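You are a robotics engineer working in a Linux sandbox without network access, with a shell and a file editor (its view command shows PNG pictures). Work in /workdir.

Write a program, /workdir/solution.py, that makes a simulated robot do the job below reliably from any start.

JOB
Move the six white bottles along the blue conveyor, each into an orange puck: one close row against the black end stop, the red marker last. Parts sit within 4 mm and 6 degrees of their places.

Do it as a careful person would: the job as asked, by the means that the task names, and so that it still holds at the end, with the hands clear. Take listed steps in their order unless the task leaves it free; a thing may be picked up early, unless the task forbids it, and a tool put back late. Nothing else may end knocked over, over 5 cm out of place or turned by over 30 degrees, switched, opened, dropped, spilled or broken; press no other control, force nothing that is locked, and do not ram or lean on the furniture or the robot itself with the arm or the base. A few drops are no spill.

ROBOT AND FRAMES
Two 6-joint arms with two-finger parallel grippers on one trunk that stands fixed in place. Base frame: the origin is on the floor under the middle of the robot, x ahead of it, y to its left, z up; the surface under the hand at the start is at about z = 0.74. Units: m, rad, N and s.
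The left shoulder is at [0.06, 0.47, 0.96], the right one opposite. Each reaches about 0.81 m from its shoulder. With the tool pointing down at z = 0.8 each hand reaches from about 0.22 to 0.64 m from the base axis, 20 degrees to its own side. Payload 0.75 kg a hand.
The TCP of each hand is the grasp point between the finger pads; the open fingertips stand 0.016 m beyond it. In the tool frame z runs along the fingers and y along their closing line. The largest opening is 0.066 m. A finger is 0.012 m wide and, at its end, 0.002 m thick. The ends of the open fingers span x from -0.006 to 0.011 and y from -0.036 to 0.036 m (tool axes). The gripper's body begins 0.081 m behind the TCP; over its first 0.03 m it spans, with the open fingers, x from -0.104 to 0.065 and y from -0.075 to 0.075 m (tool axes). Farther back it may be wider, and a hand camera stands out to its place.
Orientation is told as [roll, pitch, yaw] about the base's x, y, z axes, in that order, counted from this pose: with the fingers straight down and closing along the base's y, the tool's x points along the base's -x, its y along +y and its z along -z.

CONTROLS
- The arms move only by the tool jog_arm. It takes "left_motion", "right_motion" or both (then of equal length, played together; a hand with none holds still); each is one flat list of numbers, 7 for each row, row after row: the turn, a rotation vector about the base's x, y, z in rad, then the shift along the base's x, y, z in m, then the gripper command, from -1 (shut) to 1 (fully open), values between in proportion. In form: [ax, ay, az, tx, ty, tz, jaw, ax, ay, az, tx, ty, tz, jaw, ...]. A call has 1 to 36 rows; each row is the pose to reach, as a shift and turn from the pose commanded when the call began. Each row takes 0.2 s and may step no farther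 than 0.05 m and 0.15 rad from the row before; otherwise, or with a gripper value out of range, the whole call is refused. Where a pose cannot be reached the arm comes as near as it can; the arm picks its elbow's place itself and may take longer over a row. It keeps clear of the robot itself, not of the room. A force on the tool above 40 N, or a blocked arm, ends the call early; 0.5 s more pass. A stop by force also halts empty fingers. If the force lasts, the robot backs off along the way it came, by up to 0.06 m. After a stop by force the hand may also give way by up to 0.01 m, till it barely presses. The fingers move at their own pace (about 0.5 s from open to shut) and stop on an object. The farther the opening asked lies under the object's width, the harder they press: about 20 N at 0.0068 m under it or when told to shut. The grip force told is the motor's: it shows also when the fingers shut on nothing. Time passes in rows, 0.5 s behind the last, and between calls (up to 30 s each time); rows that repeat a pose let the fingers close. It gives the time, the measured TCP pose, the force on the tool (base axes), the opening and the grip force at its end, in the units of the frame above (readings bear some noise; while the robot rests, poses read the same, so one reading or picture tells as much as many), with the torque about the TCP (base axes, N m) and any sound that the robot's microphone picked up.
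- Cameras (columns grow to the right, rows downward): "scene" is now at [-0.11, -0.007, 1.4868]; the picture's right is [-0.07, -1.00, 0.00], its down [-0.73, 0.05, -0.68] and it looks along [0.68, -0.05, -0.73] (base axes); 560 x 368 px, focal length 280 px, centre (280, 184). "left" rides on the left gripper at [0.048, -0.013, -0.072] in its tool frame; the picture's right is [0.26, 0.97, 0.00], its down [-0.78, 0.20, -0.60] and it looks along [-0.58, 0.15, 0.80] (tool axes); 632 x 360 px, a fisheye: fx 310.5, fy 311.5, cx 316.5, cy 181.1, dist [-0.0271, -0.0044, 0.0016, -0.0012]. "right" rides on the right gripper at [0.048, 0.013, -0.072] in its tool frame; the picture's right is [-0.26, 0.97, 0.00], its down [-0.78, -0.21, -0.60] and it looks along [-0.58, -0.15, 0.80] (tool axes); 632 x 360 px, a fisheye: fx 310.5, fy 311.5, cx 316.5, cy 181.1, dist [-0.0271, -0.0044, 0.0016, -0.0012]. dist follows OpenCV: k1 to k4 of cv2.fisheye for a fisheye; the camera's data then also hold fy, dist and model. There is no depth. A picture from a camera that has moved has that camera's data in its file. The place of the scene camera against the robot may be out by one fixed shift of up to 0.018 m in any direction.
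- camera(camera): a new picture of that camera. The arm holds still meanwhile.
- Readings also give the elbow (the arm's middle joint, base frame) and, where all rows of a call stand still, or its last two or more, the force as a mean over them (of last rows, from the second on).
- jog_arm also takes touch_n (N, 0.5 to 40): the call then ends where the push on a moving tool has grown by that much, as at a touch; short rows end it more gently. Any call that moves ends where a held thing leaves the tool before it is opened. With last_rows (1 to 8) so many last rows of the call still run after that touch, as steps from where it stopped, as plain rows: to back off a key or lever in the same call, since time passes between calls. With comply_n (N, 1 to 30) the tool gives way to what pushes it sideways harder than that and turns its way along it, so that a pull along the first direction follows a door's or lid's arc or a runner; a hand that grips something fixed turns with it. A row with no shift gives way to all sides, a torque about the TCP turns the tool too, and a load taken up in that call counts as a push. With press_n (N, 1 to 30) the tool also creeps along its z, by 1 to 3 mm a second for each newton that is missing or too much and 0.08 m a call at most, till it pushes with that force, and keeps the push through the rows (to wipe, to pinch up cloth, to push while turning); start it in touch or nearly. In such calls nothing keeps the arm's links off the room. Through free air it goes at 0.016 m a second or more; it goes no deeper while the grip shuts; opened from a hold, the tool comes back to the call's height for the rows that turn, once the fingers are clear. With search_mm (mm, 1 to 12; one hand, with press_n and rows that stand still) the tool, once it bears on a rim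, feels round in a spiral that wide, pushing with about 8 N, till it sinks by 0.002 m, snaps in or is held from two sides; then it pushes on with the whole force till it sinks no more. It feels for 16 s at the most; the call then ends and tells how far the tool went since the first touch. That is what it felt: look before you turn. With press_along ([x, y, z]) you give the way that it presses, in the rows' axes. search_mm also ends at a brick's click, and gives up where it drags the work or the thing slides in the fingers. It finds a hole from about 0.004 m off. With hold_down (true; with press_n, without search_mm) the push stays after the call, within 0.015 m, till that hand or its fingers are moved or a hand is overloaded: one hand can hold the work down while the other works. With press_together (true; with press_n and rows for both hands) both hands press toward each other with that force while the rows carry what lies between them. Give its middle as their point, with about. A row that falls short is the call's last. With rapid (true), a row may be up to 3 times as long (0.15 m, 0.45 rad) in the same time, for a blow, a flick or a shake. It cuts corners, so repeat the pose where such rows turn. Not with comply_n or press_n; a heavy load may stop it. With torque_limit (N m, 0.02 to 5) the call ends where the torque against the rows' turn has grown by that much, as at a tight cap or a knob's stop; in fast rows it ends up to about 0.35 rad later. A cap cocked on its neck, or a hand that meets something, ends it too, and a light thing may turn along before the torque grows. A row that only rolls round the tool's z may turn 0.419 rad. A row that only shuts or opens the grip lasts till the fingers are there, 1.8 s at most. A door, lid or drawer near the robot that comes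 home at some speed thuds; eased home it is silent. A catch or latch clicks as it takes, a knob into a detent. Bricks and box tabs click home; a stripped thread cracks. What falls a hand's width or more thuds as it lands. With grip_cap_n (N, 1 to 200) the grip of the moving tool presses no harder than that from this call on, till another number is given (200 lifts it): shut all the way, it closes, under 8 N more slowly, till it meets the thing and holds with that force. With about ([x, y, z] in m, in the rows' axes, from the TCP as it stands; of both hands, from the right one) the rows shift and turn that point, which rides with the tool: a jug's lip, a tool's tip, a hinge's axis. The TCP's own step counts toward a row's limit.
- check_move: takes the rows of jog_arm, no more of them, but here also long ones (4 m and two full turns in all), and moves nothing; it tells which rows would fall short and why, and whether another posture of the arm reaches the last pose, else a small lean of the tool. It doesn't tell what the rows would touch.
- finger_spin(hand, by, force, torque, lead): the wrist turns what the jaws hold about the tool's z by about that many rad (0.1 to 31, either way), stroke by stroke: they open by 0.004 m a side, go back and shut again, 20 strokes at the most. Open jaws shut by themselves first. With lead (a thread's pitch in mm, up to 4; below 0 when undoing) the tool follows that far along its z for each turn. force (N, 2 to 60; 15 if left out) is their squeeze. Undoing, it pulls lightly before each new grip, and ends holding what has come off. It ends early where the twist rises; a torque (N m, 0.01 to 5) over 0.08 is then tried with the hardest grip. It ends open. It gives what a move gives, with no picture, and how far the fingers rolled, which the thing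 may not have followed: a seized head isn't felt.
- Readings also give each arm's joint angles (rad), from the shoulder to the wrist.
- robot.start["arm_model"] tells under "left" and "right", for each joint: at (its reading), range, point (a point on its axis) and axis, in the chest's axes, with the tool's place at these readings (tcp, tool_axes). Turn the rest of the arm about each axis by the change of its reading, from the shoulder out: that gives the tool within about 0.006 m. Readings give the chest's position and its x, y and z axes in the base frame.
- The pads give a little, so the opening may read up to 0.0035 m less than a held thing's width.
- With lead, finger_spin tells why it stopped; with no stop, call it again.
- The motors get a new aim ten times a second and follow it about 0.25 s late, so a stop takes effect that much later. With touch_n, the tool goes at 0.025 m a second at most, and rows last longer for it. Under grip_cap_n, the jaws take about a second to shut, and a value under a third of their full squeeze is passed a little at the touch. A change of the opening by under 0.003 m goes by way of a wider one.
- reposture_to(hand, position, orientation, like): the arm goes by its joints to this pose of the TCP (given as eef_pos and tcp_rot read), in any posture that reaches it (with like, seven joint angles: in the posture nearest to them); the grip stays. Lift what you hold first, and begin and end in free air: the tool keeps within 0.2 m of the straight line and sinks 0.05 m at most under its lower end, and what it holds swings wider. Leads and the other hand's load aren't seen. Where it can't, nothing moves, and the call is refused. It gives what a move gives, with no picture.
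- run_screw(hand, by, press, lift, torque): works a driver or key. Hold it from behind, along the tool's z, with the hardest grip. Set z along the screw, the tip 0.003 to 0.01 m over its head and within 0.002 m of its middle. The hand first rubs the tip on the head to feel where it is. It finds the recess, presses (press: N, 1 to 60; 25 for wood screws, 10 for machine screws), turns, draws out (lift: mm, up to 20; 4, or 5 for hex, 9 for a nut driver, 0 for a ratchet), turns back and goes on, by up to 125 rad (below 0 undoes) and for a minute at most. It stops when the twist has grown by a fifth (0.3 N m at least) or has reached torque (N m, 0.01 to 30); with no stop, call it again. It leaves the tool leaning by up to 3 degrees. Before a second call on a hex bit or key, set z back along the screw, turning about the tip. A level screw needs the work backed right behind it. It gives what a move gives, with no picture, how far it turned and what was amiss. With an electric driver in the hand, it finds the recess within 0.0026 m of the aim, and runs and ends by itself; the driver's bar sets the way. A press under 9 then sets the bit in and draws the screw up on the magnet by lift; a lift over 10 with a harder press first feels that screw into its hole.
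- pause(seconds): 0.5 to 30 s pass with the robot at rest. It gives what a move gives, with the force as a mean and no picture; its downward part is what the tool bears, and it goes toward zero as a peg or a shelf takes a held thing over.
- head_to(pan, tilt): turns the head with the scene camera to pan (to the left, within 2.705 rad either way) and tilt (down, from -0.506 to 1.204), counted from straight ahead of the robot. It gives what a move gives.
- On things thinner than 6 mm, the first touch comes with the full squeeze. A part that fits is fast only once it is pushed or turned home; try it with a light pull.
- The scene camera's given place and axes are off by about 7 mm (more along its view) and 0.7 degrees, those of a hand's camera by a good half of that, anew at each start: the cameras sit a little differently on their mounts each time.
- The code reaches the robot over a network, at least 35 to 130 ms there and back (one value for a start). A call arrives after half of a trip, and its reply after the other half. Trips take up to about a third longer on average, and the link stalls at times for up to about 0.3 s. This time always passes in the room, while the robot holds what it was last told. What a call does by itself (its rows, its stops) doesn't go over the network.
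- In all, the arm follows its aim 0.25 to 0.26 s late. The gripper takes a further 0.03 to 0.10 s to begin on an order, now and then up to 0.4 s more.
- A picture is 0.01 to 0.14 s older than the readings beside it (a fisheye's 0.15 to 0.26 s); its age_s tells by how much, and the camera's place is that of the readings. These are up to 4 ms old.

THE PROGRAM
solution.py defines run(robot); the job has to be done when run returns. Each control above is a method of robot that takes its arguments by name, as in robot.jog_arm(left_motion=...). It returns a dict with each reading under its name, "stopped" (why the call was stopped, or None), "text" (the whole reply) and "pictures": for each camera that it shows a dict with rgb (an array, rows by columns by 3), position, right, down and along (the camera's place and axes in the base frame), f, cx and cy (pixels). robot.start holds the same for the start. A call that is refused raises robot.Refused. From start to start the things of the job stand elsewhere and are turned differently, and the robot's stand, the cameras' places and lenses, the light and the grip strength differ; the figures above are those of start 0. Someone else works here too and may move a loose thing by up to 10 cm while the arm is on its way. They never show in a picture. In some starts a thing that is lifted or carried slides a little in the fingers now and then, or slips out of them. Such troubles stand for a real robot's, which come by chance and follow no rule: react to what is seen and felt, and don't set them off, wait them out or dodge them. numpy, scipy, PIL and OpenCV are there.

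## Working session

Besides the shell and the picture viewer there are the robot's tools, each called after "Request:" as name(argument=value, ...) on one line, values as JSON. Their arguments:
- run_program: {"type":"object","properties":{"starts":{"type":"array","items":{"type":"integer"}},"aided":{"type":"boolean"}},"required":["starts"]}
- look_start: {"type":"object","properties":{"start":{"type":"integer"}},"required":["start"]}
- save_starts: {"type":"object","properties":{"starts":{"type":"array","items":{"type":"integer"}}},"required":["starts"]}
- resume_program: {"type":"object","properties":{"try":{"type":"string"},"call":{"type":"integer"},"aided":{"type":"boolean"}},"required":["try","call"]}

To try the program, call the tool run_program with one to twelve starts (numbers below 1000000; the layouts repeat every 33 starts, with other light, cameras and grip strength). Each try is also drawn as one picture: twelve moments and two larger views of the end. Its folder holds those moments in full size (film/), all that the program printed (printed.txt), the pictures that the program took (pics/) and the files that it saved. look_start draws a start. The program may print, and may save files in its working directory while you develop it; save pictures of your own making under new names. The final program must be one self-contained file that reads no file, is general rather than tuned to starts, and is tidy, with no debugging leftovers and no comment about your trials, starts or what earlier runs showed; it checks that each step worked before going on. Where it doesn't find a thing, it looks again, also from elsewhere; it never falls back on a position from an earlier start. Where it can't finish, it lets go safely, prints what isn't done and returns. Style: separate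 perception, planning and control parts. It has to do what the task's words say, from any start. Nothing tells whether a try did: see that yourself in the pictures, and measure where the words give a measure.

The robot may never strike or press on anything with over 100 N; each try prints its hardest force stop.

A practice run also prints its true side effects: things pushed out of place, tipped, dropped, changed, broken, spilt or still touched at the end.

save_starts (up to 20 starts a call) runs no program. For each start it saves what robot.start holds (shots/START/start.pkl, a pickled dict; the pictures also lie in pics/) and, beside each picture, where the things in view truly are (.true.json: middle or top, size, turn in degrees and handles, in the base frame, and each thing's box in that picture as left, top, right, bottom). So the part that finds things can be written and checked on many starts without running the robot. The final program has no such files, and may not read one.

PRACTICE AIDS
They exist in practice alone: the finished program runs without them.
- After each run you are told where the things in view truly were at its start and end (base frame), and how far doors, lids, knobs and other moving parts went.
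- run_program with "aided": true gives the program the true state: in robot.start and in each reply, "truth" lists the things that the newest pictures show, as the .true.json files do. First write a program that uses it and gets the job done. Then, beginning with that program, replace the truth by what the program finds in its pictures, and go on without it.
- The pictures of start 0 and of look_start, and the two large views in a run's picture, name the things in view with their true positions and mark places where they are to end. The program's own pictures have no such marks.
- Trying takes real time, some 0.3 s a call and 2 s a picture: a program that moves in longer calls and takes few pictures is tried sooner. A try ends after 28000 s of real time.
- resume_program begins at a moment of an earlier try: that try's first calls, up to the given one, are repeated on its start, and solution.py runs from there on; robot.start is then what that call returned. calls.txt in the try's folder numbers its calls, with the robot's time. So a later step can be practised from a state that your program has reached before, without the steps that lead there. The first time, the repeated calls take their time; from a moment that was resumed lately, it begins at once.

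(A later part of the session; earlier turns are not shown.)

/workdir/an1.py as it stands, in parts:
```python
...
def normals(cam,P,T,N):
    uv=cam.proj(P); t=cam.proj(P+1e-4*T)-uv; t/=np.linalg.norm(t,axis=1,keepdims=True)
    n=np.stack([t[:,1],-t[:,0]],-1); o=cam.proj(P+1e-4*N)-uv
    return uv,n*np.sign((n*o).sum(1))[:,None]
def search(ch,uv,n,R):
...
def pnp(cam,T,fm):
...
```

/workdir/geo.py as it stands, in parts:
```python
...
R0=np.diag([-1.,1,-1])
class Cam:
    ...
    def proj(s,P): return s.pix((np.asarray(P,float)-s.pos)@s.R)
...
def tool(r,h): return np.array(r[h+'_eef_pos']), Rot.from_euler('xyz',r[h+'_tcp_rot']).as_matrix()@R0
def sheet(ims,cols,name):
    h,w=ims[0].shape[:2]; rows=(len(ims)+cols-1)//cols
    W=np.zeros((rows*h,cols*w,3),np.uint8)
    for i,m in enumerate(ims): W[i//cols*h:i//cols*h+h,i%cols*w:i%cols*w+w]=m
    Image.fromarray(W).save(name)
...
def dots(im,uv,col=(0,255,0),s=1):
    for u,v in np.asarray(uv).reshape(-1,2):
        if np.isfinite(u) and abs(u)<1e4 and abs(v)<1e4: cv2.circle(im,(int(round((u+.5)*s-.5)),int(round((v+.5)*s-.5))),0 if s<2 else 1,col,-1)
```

View /workdir/v/a.png

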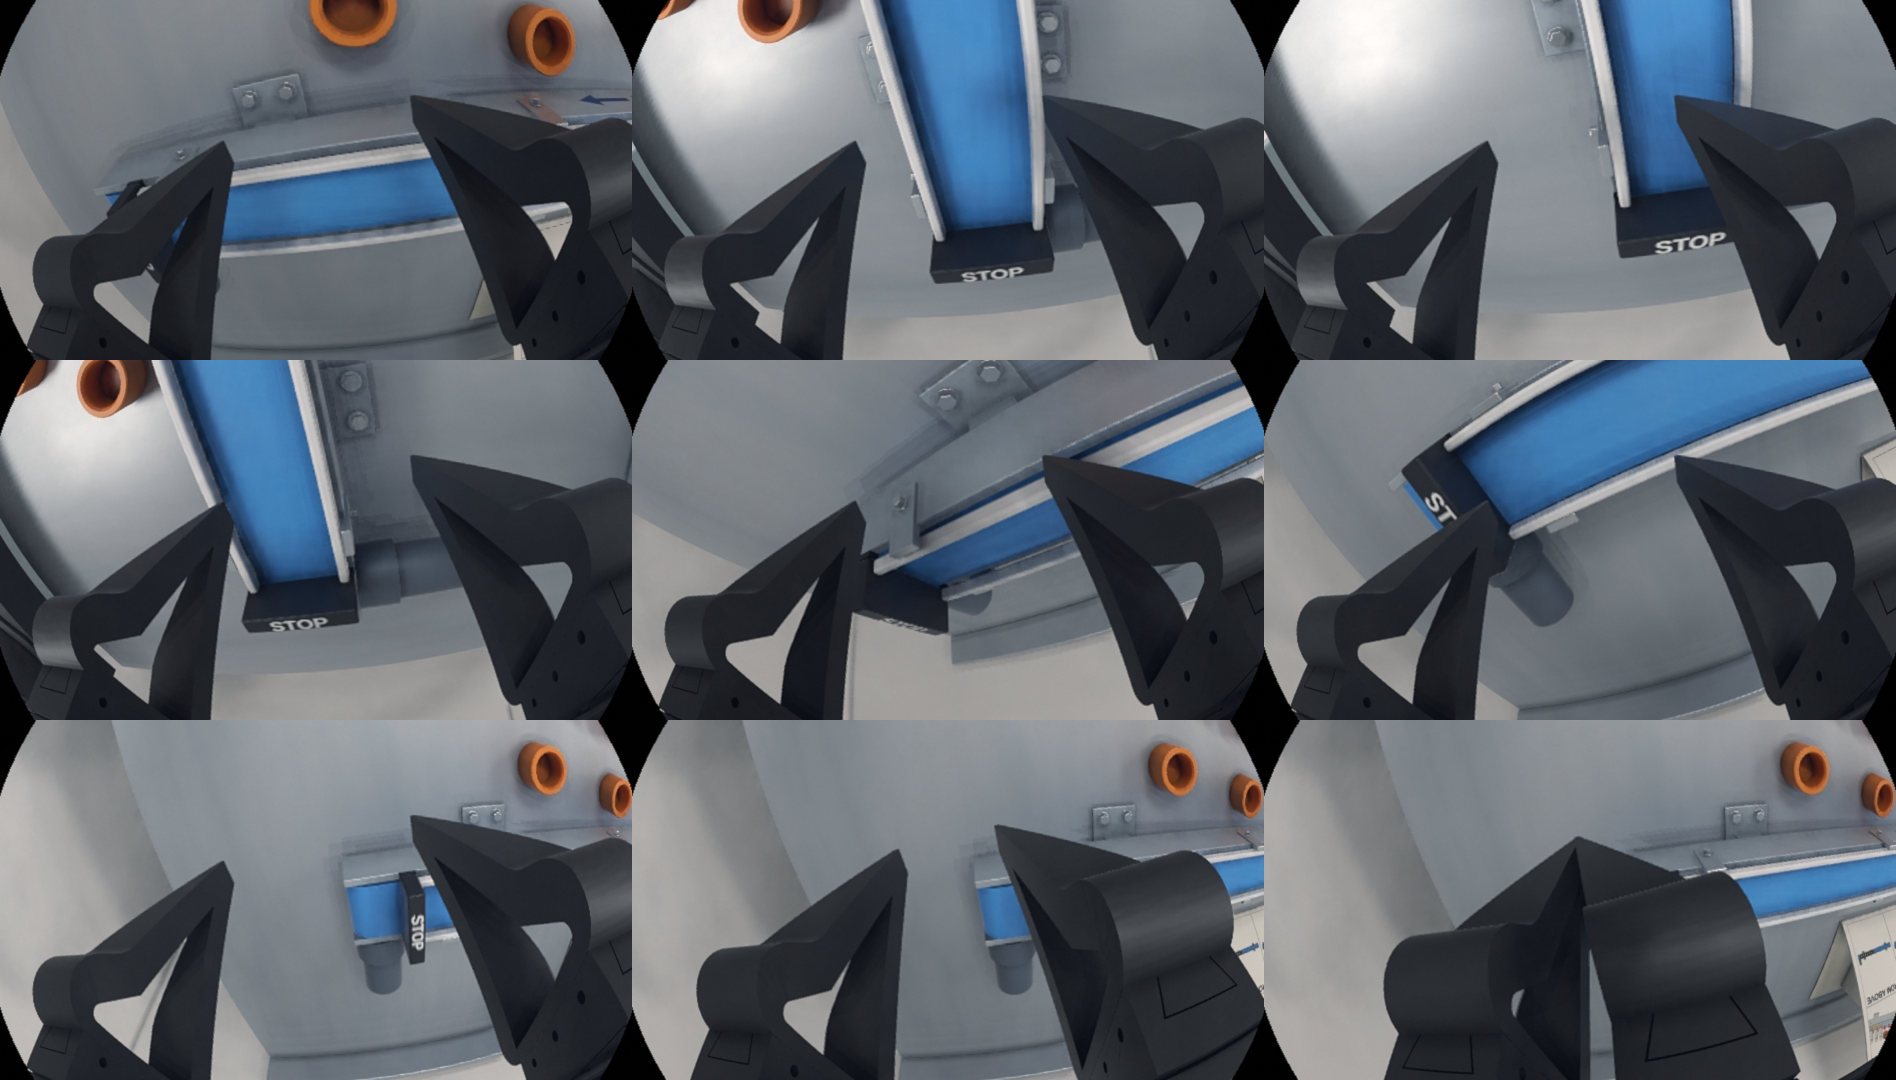

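```bash
cd /workdir; cat >> geo.py <<'E'
def Ry(a): c,s=np.cos(a),np.sin(a); return np.array([[c,0,s],[0,1,0],[-s,0,c]])
def Rz(a): c,s=np.cos(a),np.sin(a); return np.array([[c,-s,0],[s,c,0],[0,0,1]])
SH={'left':np.array([.06,.47,.96]),'right':np.array([.06,-.47,.96])}
UP=np.array([.05955,0,.3]); FORE=.3; HAND=.19974
def FK(h,q):
    A=Rz(q[0]); B=A@Ry(q[1]); el=SH[h]+B@UP; C=B@Ry(q[2]); wr=el+C[:,2]*FORE
    D=C@Rz(q[3]); E=D@Ry(q[4]); R=E@Rz(q[5])
    return wr+R[:,2]*HAND,R,np.array([A[:,2],A[:,1],A[:,1],C[:,2],D[:,1],E[:,2]]),np.array([SH[h],SH[h],el,wr,wr,wr])
def IK(h,p,R):
    w=p-R[:,2]*HAND-SH[h]; q0=np.arctan2(w[1],w[0]); d=np.linalg.norm(w); u=np.linalg.norm(UP); off=np.arctan2(UP[0],UP[2])
    a=np.arctan2(np.hypot(w[0],w[1]),w[2])-np.arccos(np.clip((u*u+d*d-FORE**2)/(2*u*d),-1,1))
    b=np.pi-np.arccos(np.clip((u*u+FORE**2-d*d)/(2*u*FORE),-1,1))
    q1=a-off; q2=b+off; M=(Rz(q0)@Ry(q1+q2)).T@R
    return np.array([q0,q1,q2,np.arctan2(M[1,2],M[0,2]),np.arccos(np.clip(M[2,2],-1,1)),np.arctan2(M[2,1],-M[2,0])])
E
python3 -c "
from geo import *
np.set_printoptions(suppress=True,precision=1,linewidth=220)
M=pickle.load(open('runs/005_start2/mv.pkl','rb'))[5:]
QC=np.array([IK('right',m[1],m[2]@R0) for m in M]); QR=np.array([IK('right',*tool(m[3],'right')) for m in M])
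J=np.array([np.array(m[3]['right_joint angles'])[[0,1,3,4,5,6]] for m in M])
print((QR-J).mean(0)*1000,(QR-J).std(0)*1000)
for blk in (0,84):
  print(QC[blk]*1000)
  for i in list(range(blk,blk+18))+list(range(blk+54,blk+72)):
    print((QC[i]-QC[i-1])*1000,(QR[i]-QC[i])*1000)
"
```

```text
[-0.1 -0.3  0.4 -0.  -1.1  1. ] [0.6 0.8 1.3 1.6 1.2 1.7]
[ 324.1  684.6 1003.1    0.  1453.9  324.1]
[-339.8  -80.   -59.6   20.4  939.4  296.7] [-1.2  9.7 14.6  0.3 -1.3 -1.3]
[-0.6  4.3 -7.7  0.   3.4 -0.6] [-0.7  5.9 21.6  0.3 -4.3 -0.8]
[-0.6  4.3 -7.7  0.   3.4 -0.6] [ 0.6  6.5 21.1  0.4 -4.5  0.5]
[-0.6  4.3 -7.8  0.   3.5 -0.6] [ 0.4  5.6 22.4  0.3 -4.9  0.2]
[-0.6  4.4 -7.9  0.   3.5 -0.6] [ 1.1  8.3 16.4  0.3 -1.6  1. ]
[ 0.6 -4.4  7.9  0.  -3.5  0.6] [ 0.2 12.4  9.   1.3 -1.8 -0. ]
[ 0.6 -4.3  7.8  0.  -3.5  0.6] [-0.2 17.   1.3  1.   0.3 -0.4]
[ 0.6 -4.3  7.7  0.  -3.4  0.6] [-1.2 22.3  4.4  1.6  0.2 -1.5]
[ 0.6 -4.3  7.7  0.  -3.4  0.6] [-1.3 26.1  2.4  0.4  0.9 -1.4]
[ 0.6 -4.2  7.6  0.  -3.4  0.6] [-2.4 29.6  8.7  1.  -3.8 -2.7]
[ 0.6 -4.2  7.5  0.  -3.3  0.6] [-2.8 34.   7.4  0.7 -1.6 -3.1]
[ 0.6 -4.2  7.5  0.  -3.3  0.6] [-3.4 37.4  4.2  1.3  0.2 -3.8]
[ 0.6 -4.1  7.4  0.  -3.2  0.6] [-3.9 36.4  5.1  1.3  0.3 -4.3]
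[ 0.6 -4.1  7.3  0.  -3.2  0.6] [-4.5 37.7  2.5  1.3  1.6 -4.9]
[-0.6  4.1 -7.3  0.   3.2 -0.6] [-3.6 33.2 10.1  1.3 -1.6 -4.1]
[-0.6  4.1 -7.4  0.   3.2 -0.6] [-3.  29.  17.3  1.3 -4.5 -3.5]
[-0.6  4.2 -7.5  0.   3.3 -0.6] [-2.1 24.2 21.8  0.7 -6.1 -2.4]
[-0.6  4.2 -7.5  0.   3.3 -0.6] [-1.3 21.  14.1  1.  -0.7 -1.6]
[ -3.1   0.3 -22.    0.   21.7  -3.1] [ 1.3 17.2 21.3  0.4 -5.9  3.1]
[0. 0. 0. 0. 0. 0.] [ 1.3 17.1 21.1  0.4 -5.6  3.1]
[  3.1  -0.3  22.    0.  -21.7   3.1] [-1.8 19.6  4.6  1.   0.7 -0. ]
[-10.2  -5.   -3.3   0.    8.2 -10.2] [ 5.6 25.7  5.7  0.3 -2.   7.5]
[0. 0. 0. 0. 0. 0.] [ 5.5 25.5  6.   0.3 -2.1  7.3]
[10.2  5.   3.3  0.  -8.2 10.2] [-4.7 19.3  5.6  1.   0.1 -2.9]
[   8.8   76.3 -114.7    0.    38.4    8.8] [-4.8  5.2 23.3  0.8 -4.5 -5. ]
[0. 0. 0. 0. 0. 0.] [-4.7  7.  20.6  0.8 -3.6 -4.8]
[ -8.8 -76.3 114.7   0.  -38.4  -8.8] [ 3.7 34.2  7.9  0.9 -2.3  3.3]
[ -3.6 -59.6 104.2   0.  -44.6  -3.6] [ 4.2 36.1  3.9  0.9 -0.1  5.8]
[0. 0. 0. 0. 0. 0.] [ 3.9 35.2  6.1  0.9 -1.5  5.5]
[   3.6   59.6 -104.2    0.    44.6    3.6] [ 0.5  9.1 17.2  0.8 -2.2  2.3]
[  10.5  -83.7  190.2    0.  -106.4   10.5] [-5.2 37.3 -1.5  1.   4.  -5.7]
[0. 0. 0. 0. 0. 0.] [-4.7 35.7  2.7 -0.3  0.8 -4.8]
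[ -10.5   83.7 -190.2    0.   106.4  -10.5] [ 5.6  5.8 23.7  0.8 -5.5  5.4]
[ -5.4 -35.4  73.6   0.  -38.2  -5.4] [ 5.1 38.9  0.7  0.8  0.3  6.7]
[0. 0. 0. 0. 0. 0.] [ 5.  38.2  1.2  0.8  0.4  6.6]
[  5.4  35.4 -73.6   0.   38.2   5.4] [-0.6  6.7 20.5  0.4 -4.1  1.3]
[ 662.8  767.9 1056.6  -18.6  517.2   25.1]
[ 338.1   87.5   45.9  -18.6 -933.3 -299.6] [ 2.   9.8 14.3 -0.9 -1.1  6.7]
[-1.1  3.3 -6.2  1.7  2.8 -2.3] [ 2.6 10.4 18.2 -1.6  0.4  7.8]
[-1.1  3.3 -6.2  1.7  2.9 -2.3] [ 3.4  9.8 20.6  0.1 -1.4  5.4]
[-1.1  3.3 -6.3  1.7  2.9 -2.3] [ 4.8  6.1 25.2 -0.5 -2.3  6.3]
[-1.1  3.4 -6.3  1.7  2.9 -2.2] [ 5.7  9.6 21.3 -1.9 -1.9  8. ]
[ 1.1 -3.4  6.3 -1.7 -2.9  2.2] [ 4.5 13.2 14.2 -0.   1.6  5.6]
[ 1.1 -3.3  6.3 -1.7 -2.9  2.3] [ 3.2 17.   7.5  1.8  4.5  3.1]
[ 1.1 -3.3  6.2 -1.7 -2.9  2.3] [ 1.8 20.4  5.4  3.9  5.2  0.3]
[ 1.1 -3.3  6.2 -1.7 -2.8  2.3] [ 1.4 23.9  2.2  1.4  4.9  0.7]
[ 1.1 -3.3  6.1 -1.8 -2.8  2.3] [-0.6 25.9  8.2  3.   0.9 -3.4]
[ 1.1 -3.3  6.1 -1.8 -2.8  2.4] [-1.6 29.4  8.7  3.3  2.8 -5.8]
[ 1.1 -3.2  6.  -1.8 -2.8  2.4] [-2.  33.6  3.7  1.2  3.7 -2.8]
[ 1.1 -3.2  6.  -1.8 -2.7  2.4] [-3.3 36.3  5.3  0.6  4.3 -1.7]
[ 1.2 -3.2  5.9 -1.8 -2.7  2.4] [-4.8 38.6  7.6  2.8  3.7 -4.6]
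[-1.2  3.2 -5.9  1.8  2.7 -2.4] [-3.4 35.  13.3  0.6  1.7 -1.7]
[-1.1  3.2 -6.   1.8  2.7 -2.4] [-2.3 31.5 19.1 -1.2 -0.6  0.7]
[-1.1  3.2 -6.   1.8  2.8 -2.4] [-0.4 27.2 23.9 -5.4 -3.   6.5]
[-1.1  3.3 -6.1  1.8  2.8 -2.4] [ 0.3 23.5 22.2 -2.  -3.6  6.8]
[  8.6 -35.2  70.9 -14.8 -35.4  19.5] [-4.3 40.7  5.6  0.8  1.7 -1.6]
[0. 0. 0. 0. 0. 0.] [-3.5 40.4  6.5 -1.1  1.1 -0.1]
[ -8.6  35.2 -70.9  14.8  35.4 -19.5] [ 4.7  7.6 24.5 -1.7 -3.1  8.1]
[ -3.   20.  -49.6   5.2  29.5  -6.8] [ 5.8  9.4 24.1 -1.8 -4.5  8.1]
[0. 0. 0. 0. 0. 0.] [ 5.5 10.  22.7 -1.5 -3.7  7.7]
[  3.  -20.   49.6  -5.2 -29.5   6.8] [ 1.8 30.6  7.   5.   1.3 -1.9]
[  5.6 -32.7  33.6  -8.2  -0.8  11.1] [-3.7 41.3  4.   1.2  2.7 -2.4]
[0. 0. 0. 0. 0. 0.] [-3.6 40.8  4.5  1.   2.6 -2.2]
[ -5.6  32.7 -33.6   8.2   0.8 -11.1] [ 2.3  7.8 24.1 -1.1 -1.9  7.2]
[-35.1   3.5 -58.3  48.5  54.9 -65.8] [ 1.8  8.1 21.6 -3.5 -0.8  8.1]
[0. 0. 0. 0. 0. 0.] [ 1.6  8.3 21.  -1.3 -0.3  6.1]
[ 35.1  -3.5  58.3 -48.5 -54.9  65.8] [-0.6 13.1  7.2 -1.2  2.8  0.2]
[  -3.8   65.8 -132.6    7.1   66.6   -9.4] [ 3.   3.7 33.6 -3.3 -9.2  8. ]
[0. 0. 0. 0. 0. 0.] [ 2.8  4.7 30.6 -3.  -7.2  7.6]
[  3.8 -65.8 132.6  -7.1 -66.6   9.4] [-1.3 38.2 11.   4.2 -0.2 -4.9]
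[ 24.5  10.1 -85.7 -29.2  76.4  40.5] [-4.2 25.9 24.3  3.  -4.3 -4.9]
[0. 0. 0. 0. 0. 0.] [-4.1 25.9 22.7  0.5 -2.6 -1.3]
[-24.5 -10.1  85.7  29.2 -76.4 -40.5] [ 2.3 36.8  4.9 -4.3  4.4 10.2]
```

```bash
cd /workdir; cat > an3.py <<'E'
from an1 import *
def calib(runs,h):
    A=[];B=[];W=[]
    def jac(r,c0):
        p,R=tool(r,h); _,_,ax,pt=FK(h,IK(h,p,R))
        return np.hstack([np.block([[R,np.zeros((3,3))],[np.zeros((3,3)),R]]),np.vstack([np.cross(ax,c0.pos-pt).T,ax.T]),np.eye(6)[:,:3]])
    for run in runs:
        for hh,r,c,res,H,c0 in pickle.load(open(f'runs/{run}/pnp.pkl','rb')):
            if hh!=h or res>1: continue
            A.append(jac(r,c0));B.append(np.r_[c.pos-c0.pos,Rot.from_matrix(c.R@c0.R.T).as_rotvec()]);W.append(np.linalg.cholesky(H).T)
    pri=np.r_[[.003]*3,[.005]*3,[.02]*3,.06,.02,.06,[.006]*3]
    x=np.linalg.lstsq(np.vstack([w@a for w,a in zip(W,A)]+[np.diag(1/pri)]),np.concatenate([w@b for w,b in zip(W,B)]+[np.zeros(15)]),rcond=None)[0]
    def cam(e):
        c=Cam(e['p']['pictures'][h]); y=jac(e['r'],c)@x; c.pos=c.pos+y[:3]; c.R=Rot.from_rotvec(y[3:]).as_matrix()@c.R; return c
    return x,cam
def ortho(c,o,u,v,nu,nv,s):
    g=np.array(o)+np.arange(nu)[None,:,None]*s*np.array(u)+np.arange(nv)[:,None,None]*s*np.array(v)
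    q=c.proj(g).astype(np.float32); return cv2.remap(c.rgb,q[...,0],q[...,1],cv2.INTER_CUBIC)
if __name__=='__main__':
    np.set_printoptions(suppress=True,precision=1,linewidth=200)
    x,cam=calib(['004_start2'],'right'); print(x*1000)
    L=pickle.load(open('runs/005_start2/log.pkl','rb'))[2:]
    ims=[]
    for i in (8,7,9,5,6,10):
        c=cam(L[i]); print(i,c.pos*1000)
        im=ortho(c,(.505,-.26,.802),(1,0,0),(0,-1,0),480,600,.00025)
        for k in range(0,480,40): im[:8,k]=(255,0,0)
        for k in range(0,600,40): im[k,:8]=(255,0,0)
        ims.append(im)
    sheet(ims,3,'v/a.png')
E
python3 an3.py
```

```text
[  0.   -0.2  -6.1  -3.8   7.8  -0.3  10.3   8.6   1.7 -26.1  19.1 -36.7   5.8   0.8   4.9]
8 [ 540.1 -278.4  929. ]
7 [ 574.4 -248.   935. ]
9 [ 611.1 -251.7  945.2]
5 [ 449.8 -240.2  951.3]
6 [ 489.  -237.  1029.2]
10 [ 439.6 -257.   890.5]
```

View /workdir/v/a.png

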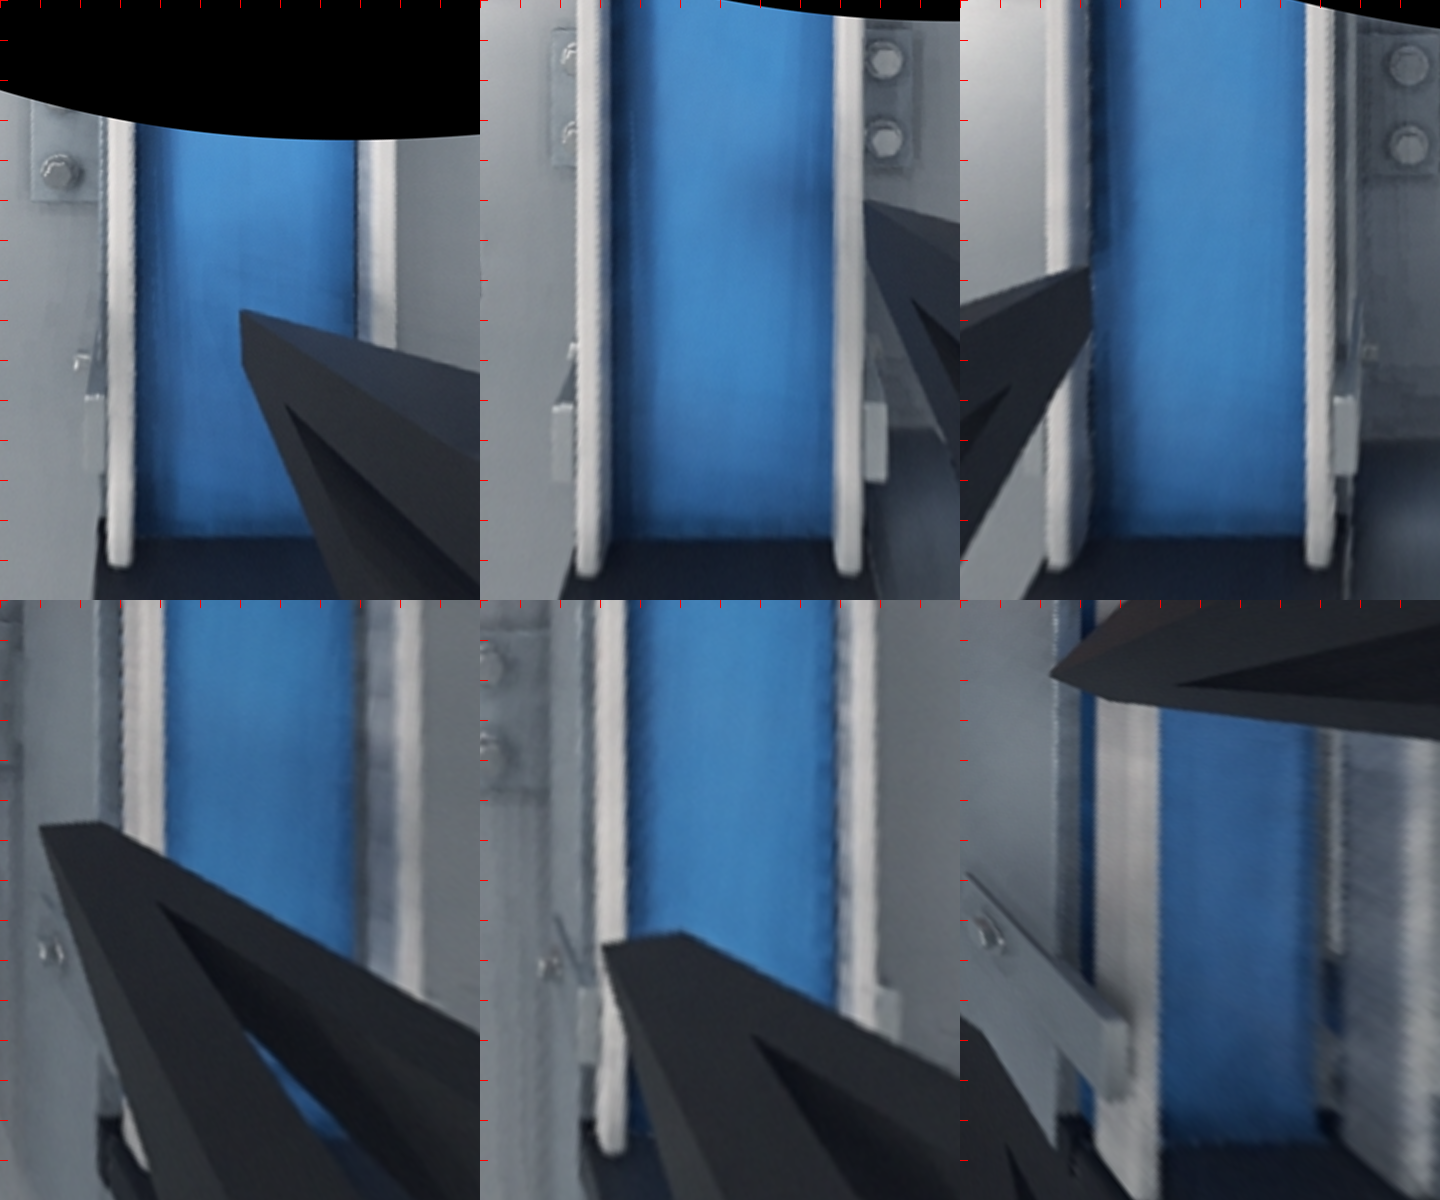

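```bash
cd /workdir; cat > an4.py <<'E'
from an3 import *
def toolcam(r,p,h):
    c=Cam(p); t,R=tool(r,h); c.pos=R.T@(c.pos-t); c.R=R.T@c.R; return c
acc={}
for s in range(12):
    d=pickle.load(open(f'shots/{s}/start.pkl','rb'))
    for h in ('left','right'):
        c=toolcam(d,d['pictures'][h],h)
        if s<2: print(h,c.pos,Rot.from_matrix(c.R).as_rotvec(),c.fx,c.cx,c.cy,c.k)
        for sg in (-1,1):
            acc.setdefault((h,sg),[]).append(ortho(c,(-.05,sg*.033,-.08),(1,0,0),(0,0,1),450,550,.0002))
ims=[]
for k,v in acc.items():
    im=np.clip(np.median(v,0)*2.2,0,255).astype(np.uint8); ims.append(im)
for k,v in acc.items(): ims.append(np.clip(v[2]*2.2,0,255).astype(np.uint8))
for im in ims:
    im[::50,::4]=(255,0,0); im[::4,::50]=(255,0,0); im[400,::2]=(0,255,0); im[::2,250]=(0,255,0)
sheet(ims,4,'v/a.png')
x,cam=calib(['004_start2'],'left')
L=[e for e in pickle.load(open('runs/004_start2/log.pkl','rb')) if e['kind']=='left']
ims=[]
for i,b in ((2,(.566,.239)),(2,(.564,.291)),(4,(.567,.135)),(3,(.564,.187))):
    c=cam(L[i]); d=np.r_[b,0]-c.pos; d[2]=0; D=np.linalg.norm(d); d/=D; u=np.cross(d,[0,0,1]); print(D,c.pos[2])
    for off in (0,.0175):
        im=ortho(c,np.r_[b,.912]-u*.025-d*off,u,(0,0,-1),250,650,.0002); im[::50,::4]=(255,0,0); im[::4,25::50]=(255,0,0); ims.append(im)
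sheet(ims,8,'v/b.png')
E
python3 an4.py
```

```text
left [ 0.04782394 -0.01259958 -0.07271576] [-0.54369212 -0.41711035  1.26295168] 310.5 316.5 181.1 [-0.0271 -0.0044  0.0016 -0.0012]
right [ 0.04864304  0.01318171 -0.07251315] [-0.44645342 -0.58037992  1.75788816] 310.5 316.5 181.1 [-0.0271 -0.0044  0.0016 -0.0012]
left [ 0.0477361  -0.01205291 -0.0724083 ] [-0.54261224 -0.41958693  1.26288805] 310.5 316.5 181.1 [-0.0271 -0.0044  0.0016 -0.0012]
right [ 0.04871392  0.01301653 -0.07241439] [-0.44791018 -0.58102477  1.75847398] 310.5 316.5 181.1 [-0.0271 -0.0044  0.0016 -0.0012]
0.17471789972379884 1.0230495909586548
0.20841999291034433 1.0230495909586548
0.2204742387679668 0.9865184059189994
0.2115258981479661 1.0054491599405302
```

View /workdir/v/a.png

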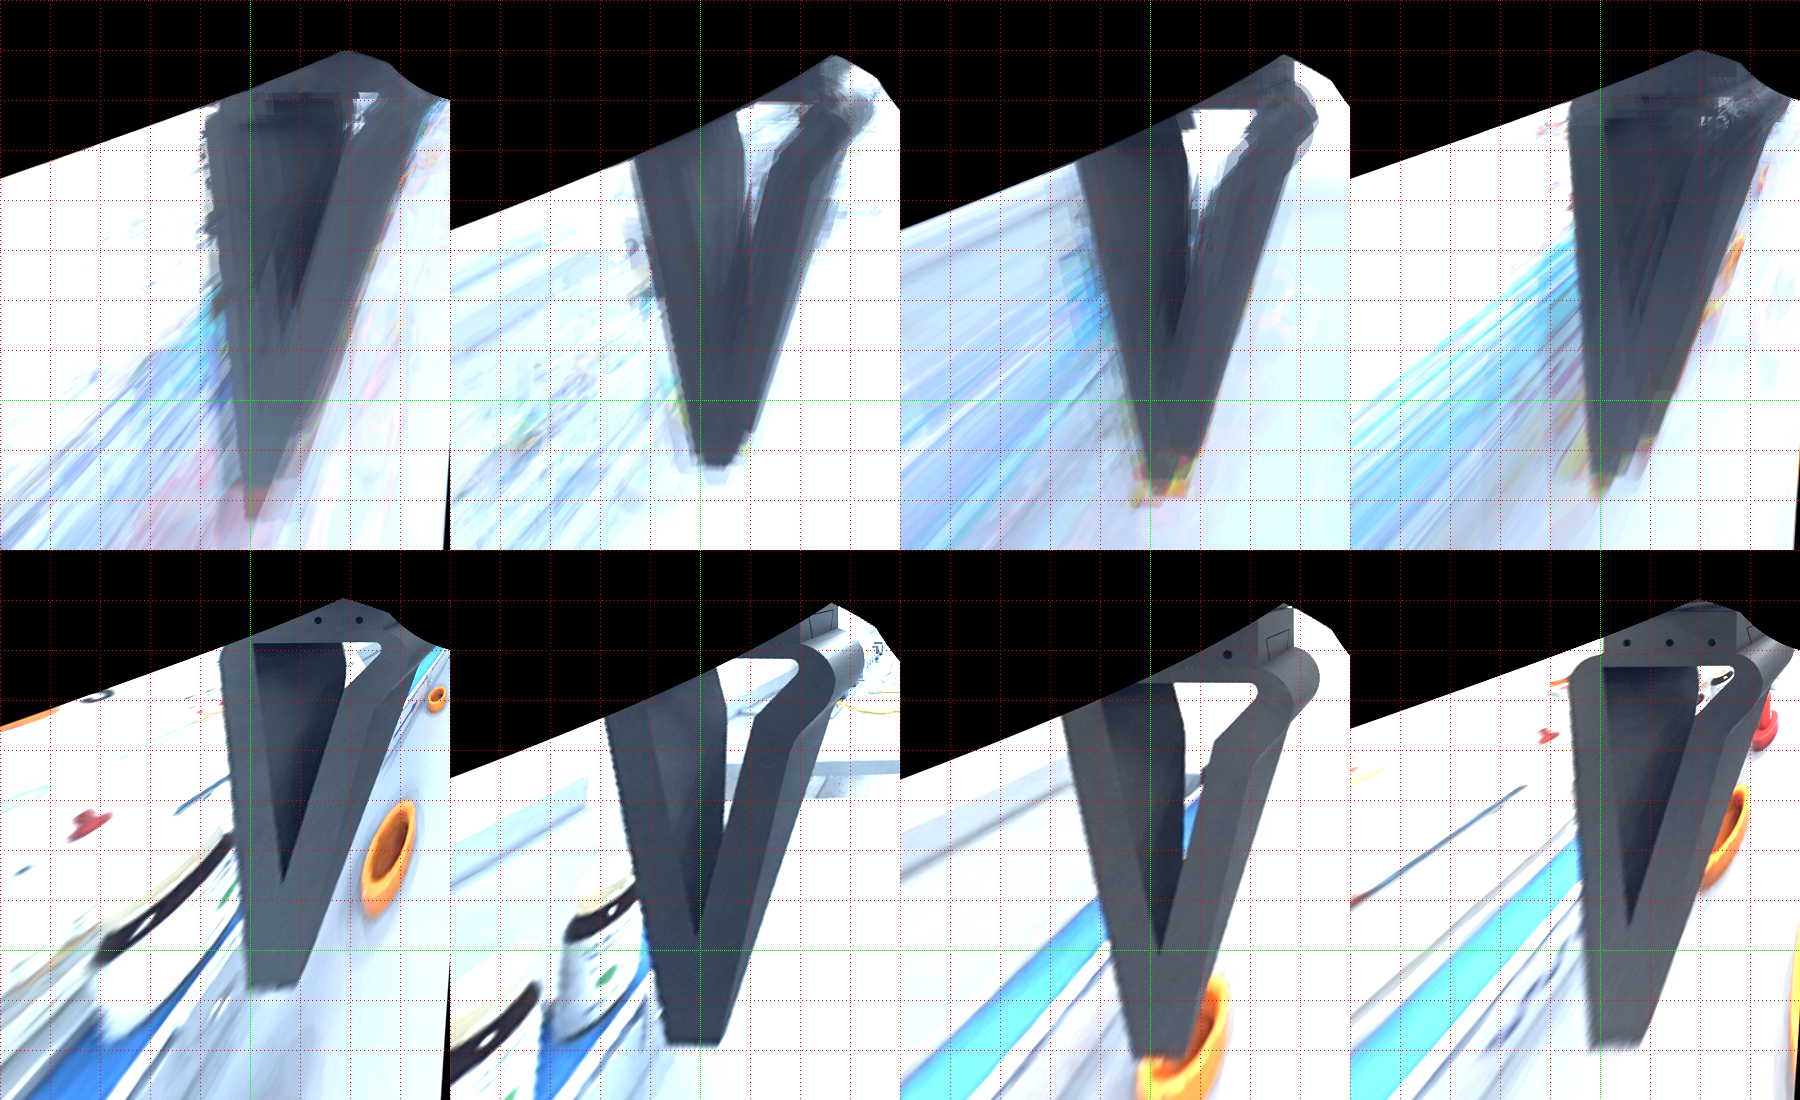

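View /workdir/v/b.png

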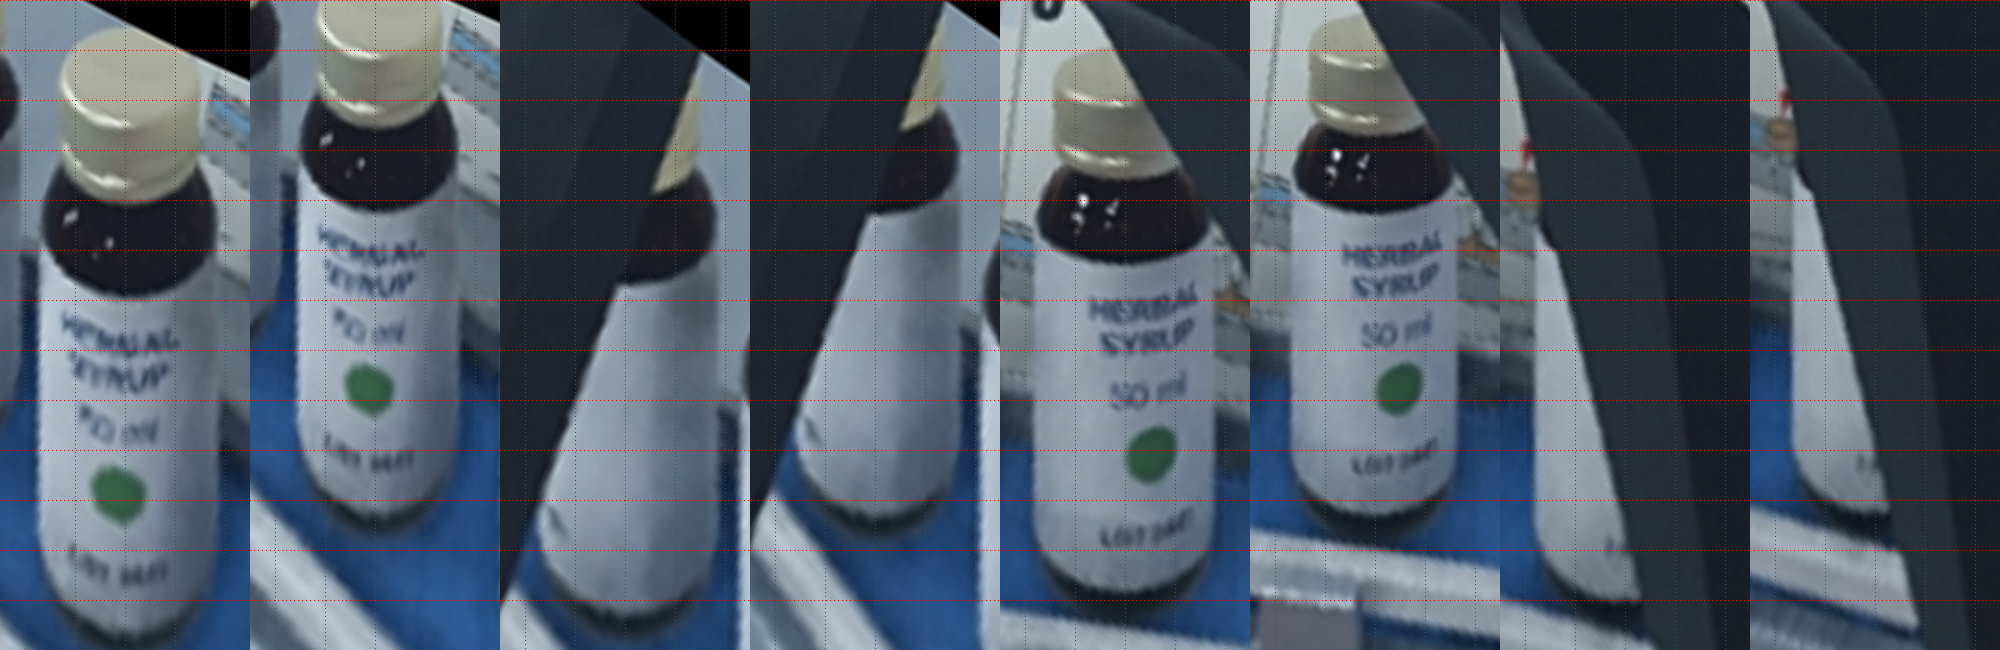

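```bash
cd /workdir; df -h . | tail -1; cat > an5.py <<'E'
from an1 import *
np.set_printoptions(suppress=True,precision=2,linewidth=200)
MOUNT={}
cams=[]
for s in range(12):
    d=pickle.load(open(f'shots/{s}/start.pkl','rb'))
    for h in ('left','right'):
        c=Cam(d['pictures'][h]); t,R=tool(d,h); c.pos=R.T@(c.pos-t); c.R=R.T@c.R; c.h=h; c.op=d[h+'_opening']; cams.append(c)
for h in ('left','right'):
    p=np.mean([c.pos for c in cams if c.h==h],0); r=np.mean([Rot.from_matrix(c.R).as_rotvec() for c in cams if c.h==h],0); print(h,p*1000,r*1000,np.std([c.pos for c in cams if c.h==h],0)*1000)
    for c in cams:
        if c.h==h: c.p0=p; c.R0=Rot.from_rotvec(r).as_matrix()
print([c.op for c in cams])
def edges(g,op):
    xa,xb,zt,x1,xb2,y2,x3,y3=g; out=[]
    for sg in (-1,1):
        for a,b,n,k,t0,t1 in (((xa,0,zt),(x1,0,-.05),(-1,0,0),16,.03,.8),((xa,0,zt),(xb,0,zt),(0,0,1),5,.25,.75),((xb2,y2,zt),(x3,y3,-.04),(1,0,0),16,.05,.9)):
            t=np.linspace(t0,t1,k)[:,None]; P=np.array(a)+t*(np.array(b)-a); P[:,1]=sg*(P[:,1]+op/2); T=np.tile((P[-1]-P[0])/np.linalg.norm(P[-1]-P[0]),(k,1))
            out.append((P,T,np.tile(n,(k,1))))
    return [np.concatenate(v) for v in zip(*out)]
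g=np.array([-.002,.008,.016,-.013,.008,.002,.026,.018]); X=np.zeros((24,6))
def setc(c,x): c.pos=c.p0+x[:3]; c.R=Rot.from_rotvec(x[3:]).as_matrix()@c.R0
for it,R in enumerate((35,25,15,8,5,3,3)):
    obs=[]
    for c,x in zip(cams,X):
        setc(c,x); v=c.rgb.max(2).astype(float); lev=np.median(v[300:350,100:160] if c.h=='left' else v[300:350,500:560]); ch=-np.clip(v,0,2.3*lev)
        P,T,N=edges(g,.066); uv,n=normals(c,P,T,N); e,b=search(ch,uv,n,R); obs.append((e,n,b>3))
    def res(z):
        g=z[:8]; out=[[(g[2]-.016)/.0005*0]]
        for c,x,(e,n,ok) in zip(cams,z[8:].reshape(-1,6),obs):
            setc(c,x); P=edges(g,.066)[0]; out+=[((c.proj(P)-e)*n).sum(1)*ok,x[:3]/.0025*.7,x[3:]/.004*.7]
        return np.concatenate(out)
    s=least_squares(res,np.r_[g,X.ravel()],loss='soft_l1',f_scale=max(.6,R/8),x_scale=.001,max_nfev=12); g=s.x[:8]; X=s.x[8:].reshape(-1,6)
    r=res(s.x)[1:].reshape(24,-1); print(R,g*1000,np.median(abs(r)))
print(np.c_[X[:,:3]*1000,np.degrees(X[:,3:]),np.percentile(abs(r),85,axis=1)]); print(X.mean(0)*1000,X.std(0)*1000)
print(np.median(r,0)[:74].round(1))
ims=[]
for i in (0,3,4,15):
    c=cams[i]; setc(c,X[i]); im=np.clip(c.rgb*1.6,0,255).astype(np.uint8); dots(im,c.proj(edges(g,.066)[0])); ims.append(im)
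sheet(ims,2,'v/a.png')
E
time python3 an5.py
```

```text
/dev/vda        252G  1.5G   80G   2% /
left [ 48.25 -12.63 -72.5 ] [-543.66 -418.81 1264.18] [0.42 0.57 0.19]
right [ 48.33  12.82 -72.55] [-447.85 -582.34 1758.88] [0.28 0.25 0.15]
[0.0659, 0.0658, 0.0664, 0.0661, 0.0659, 0.0657, 0.0657, 0.066, 0.0661, 0.066, 0.066, 0.066, 0.066, 0.066, 0.0662, 0.0659, 0.0658, 0.0662, 0.066, 0.066, 0.0659, 0.066, 0.0663, 0.066]
35 [ -2.05  35.04  15.67 -13.56   8.79  -5.05  22.96  10.63] 0.3507425642328328
25 [ -2.32  32.81  15.68 -13.42   8.86  -2.53  23.28  12.06] 0.28867791322885117
15 [ -2.43  33.29  15.96 -13.47   8.55  -1.97  23.18  11.97] 0.19443170410028798
8 [ -2.53  33.14  16.2  -13.45   8.32  -1.73  23.35  11.29] 0.16027183800035727
5 [ -2.62  31.47  16.19 -13.47   8.25  -1.94  23.41  10.67] 0.1349886088572241
3 [ -2.61  30.92  16.22 -13.46   8.24  -2.08  23.42  10.55] 0.136248155563667
3 [ -2.59  31.12  16.27 -13.45   8.26  -2.14  23.43  10.53] 0.13285640536019983
[[ 1.92  1.37 -3.36  1.69 -0.05 -0.31  0.53]
 [ 2.47  0.01 -0.96 -2.21  0.12 -0.15  0.43]
 [-5.05  1.53  2.22  1.68 -1.11  0.36  0.42]
 [ 1.6  -0.89 -4.85 -1.65 -0.23 -0.25  0.46]
 [ 1.01  4.35 -0.17  1.2   0.33  0.37  0.45]
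 [ 0.39 -3.86 -4.65 -1.79 -0.04 -0.2   0.59]
 [ 0.97 -0.82 -0.33  2.24  0.11  0.1   0.33]
 [-2.73 -3.06  6.57 -1.87  0.12 -0.18  0.76]
 [-1.55  3.73  3.87  1.78  0.25  0.08  0.29]
 [ 1.57 -5.56 -0.73 -1.41  0.36 -0.05  0.36]
 [ 0.26  3.69  3.75  1.8   0.21 -0.06  0.32]
 [-5.32 -5.69  5.24 -0.75 -0.83 -0.74  0.46]
 [ 0.61  0.19  0.97  1.93  0.81  0.23  0.46]
 [ 1.58 -3.44 -5.55 -1.49 -0.4  -0.15  0.58]
 [ 0.89  4.06  0.23  1.01  0.   -0.02  0.33]
 [ 5.94 -2.64 -4.21 -1.06  1.18  0.03  0.64]
 [-0.55  1.24 -4.15  1.44 -0.16  0.24  0.42]
 [-4.37 -1.62  2.88 -1.83 -0.65  0.28  0.43]
 [-0.47  1.92  3.63  1.84  0.11 -0.1   0.35]
 [-0.25 -3.04  0.07 -1.66  0.09  0.39  0.39]
 [-1.2   1.49 -3.8   1.7  -0.45 -0.25  0.43]
 [-4.08 -4.9   2.06 -1.81 -0.59 -0.07  0.64]
 [-2.1   2.17  2.41  1.94 -0.69  0.04  0.42]
 [ 3.33  0.48 -2.65 -2.67  0.41  0.03  0.44]]
[-0.22 -0.39 -0.06  0.04 -0.81 -0.28] [ 2.68  3.03  3.43 30.25  8.87  4.42]
[-0.1  0.1 -0.1 -0.1 -0.1 -0.1 -0.  -0.   0.1  0.1  0.1 -0.   0.1  0.  -0.   0.  -0.   0.   0.   0.   0.   0.   0.1 -0.1 -0.1 -0.1 -0.1 -0.1 -0.1 -0.   0.   0.   0.   0.1  0.   0.1  0.1 -0.1 -0.1
 -0.   0.  -0.1  0.1 -0.   0.   0.  -0.   0.  -0.1 -0.1 -0.1  0.  -0.   0.2  0.   0.   0.   0.   0.1  0.3  0.  -0.  -0.1 -0.1  0.  -0.  -0.   0.  -0.   0.  -0.   0.   0.   0. ]
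real	0m32.287s
user	0m37.957s
sys	0m0.252s
```

```bash
cd /workdir; python3 - <<'E'
s=open('an5.py').read()
s=s.replace("xa,xb,zt,x1,xb2,y2,x3,y3=g","xa,xb,zt,x1,xb2,y2,x3,y3,ya,y1,yt=g")
s=s.replace("((xa,0,zt),(x1,0,-.05),(-1,0,0),16,.03,.8),((xa,0,zt),(xb,0,zt),(0,0,1),5,.25,.75),((xb2,y2,zt),(x3,y3,-.04)","((xa,ya,.016),(x1,y1,-.05),(-1,0,0),16,.05,.8),((-.002,yt,zt),(.008,yt,zt),(0,0,1),5,.25,.75),((xb2,y2,.016),(x3,y3,-.04)")
s=s.replace(".026,.018])",".026,.018,0,0,0])").replace("z[:8]","z[:11]").replace("z[8:]","z[11:]").replace("s.x[:8]","s.x[:11]").replace("s.x[8:]","s.x[11:]")
s=s.replace("loss='soft_l1',","loss='linear' if R<6 else 'soft_l1',").replace("(35,25,15,8,5,3,3)","(35,25,15,8,5,3,2)")
open('an5.py','w').write(s)
E
python3 an5.py | tail -34
```

```text
35 [  2.63  87.46   8.98 -19.66   7.89  -2.51  19.27  24.86  -2.46   3.09  -2.32] 0.29020164110135793
25 [   8.33 3242.55    4.7   -16.51    9.87   -6.32   21.46   16.98   -5.05    1.54   -4.11] 0.287248362449196
15 [   16.88 12971.64    -6.02    -7.78    11.86   -13.05    23.52    10.11    -8.94    -3.01    -7.36] 0.342962933612712
8 [   16.49 12971.64    -7.29    -8.02    11.72   -12.57    23.47    10.24    -8.93    -2.86    -5.87] 0.18168413536059397
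5 [    4.74 12971.64     2.82   -18.83     9.26    -3.12    20.88    20.09    -2.78     2.55    -1.16] 0.207421793172764
3 [ 17.7   -0.1  -10.09  -6.34  12.49 -14.82  23.75   9.41  -9.45  -3.47  -7.2 ] 0.16401700049860357
2 [  3.08   6.22   8.19 -22.26   8.61  -1.09  19.64  24.2   -1.82   4.39   0.36] 0.10856411334532101
[[ 2.64 -0.56 -2.99  0.14 -0.2  -0.21  0.54]
 [ 3.3   2.82  0.65  0.03 -0.25 -0.04  0.49]
 [-6.08 -0.76  1.19 -0.13 -0.09  0.23  0.48]
 [ 1.9   1.46 -3.97  0.15 -0.2  -0.21  0.64]
 [ 1.86  2.76 -0.12 -0.12  0.09  0.36  0.76]
 [ 0.52 -1.49 -4.48 -0.04  0.03 -0.02  0.78]
 [ 1.46 -3.62  1.05 -0.05 -0.05  0.02  0.41]
 [-2.68 -1.06  7.11 -0.14  0.25 -0.01  0.7 ]
 [-1.36  1.68  4.32  0.09  0.28 -0.08  0.88]
 [ 2.3  -3.79  0.02 -0.05  0.1   0.09  0.54]
 [ 0.81  1.79  4.93  0.2  -0.02 -0.17  0.67]
 [-6.11 -4.1   4.21  0.63 -0.01 -0.57  0.65]
 [ 1.34 -2.19  2.23 -0.02  0.45  0.19  0.61]
 [ 1.89 -1.44 -5.24  0.03 -0.31 -0.11  0.56]
 [ 1.52  2.81  0.75 -0.09 -0.15  0.06  0.75]
 [ 7.78 -1.11 -1.81  0.34  0.1  -0.09  0.88]
 [-0.58 -0.85 -4.32 -0.16  0.11  0.23  0.4 ]
 [-4.95  0.46  2.18 -0.11  0.01  0.34  0.48]
 [-0.09 -0.17  4.52 -0.01  0.04 -0.13  0.46]
 [ 0.07 -1.26  0.64 -0.19  0.08  0.38  0.59]
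 [-1.44 -0.67 -4.22  0.05 -0.01 -0.29  0.66]
 [-4.69 -2.78  1.38 -0.16  0.05  0.18  0.61]
 [-2.47 -0.15  2.46  0.06 -0.17 -0.11  0.54]
 [ 4.2   3.64 -0.75 -0.24 -0.08  0.21  0.53]]
[ 0.05 -0.36  0.41  0.15  0.03  0.18] [3.28 2.13 3.3  3.25 2.98 3.9 ]
[ 0.   0.   0.   0.   0.   1.9 -0.7 -0.6 -0.6 -0.4 -0.3 -0.1  0.   0.1  0.2  0.4  0.   0.   0.   0.   0.   0.   0.   0.   0.   0.   0.1 -0.2 -0.1 -0.1 -0.1 -0.1 -0.   0.   0.1  0.   0.2  0.   0.
  0.   0.   0.   1.9 -0.8 -0.7 -0.6 -0.5 -0.3 -0.1  0.   0.2  0.2  0.5  0.   0.   0.   0.   0.   0.   0.   0.   0.   0.   0.1  0.  -0.  -0.1 -0.1  0.   0.1 -0.  -0.   0.1  0.1]
```

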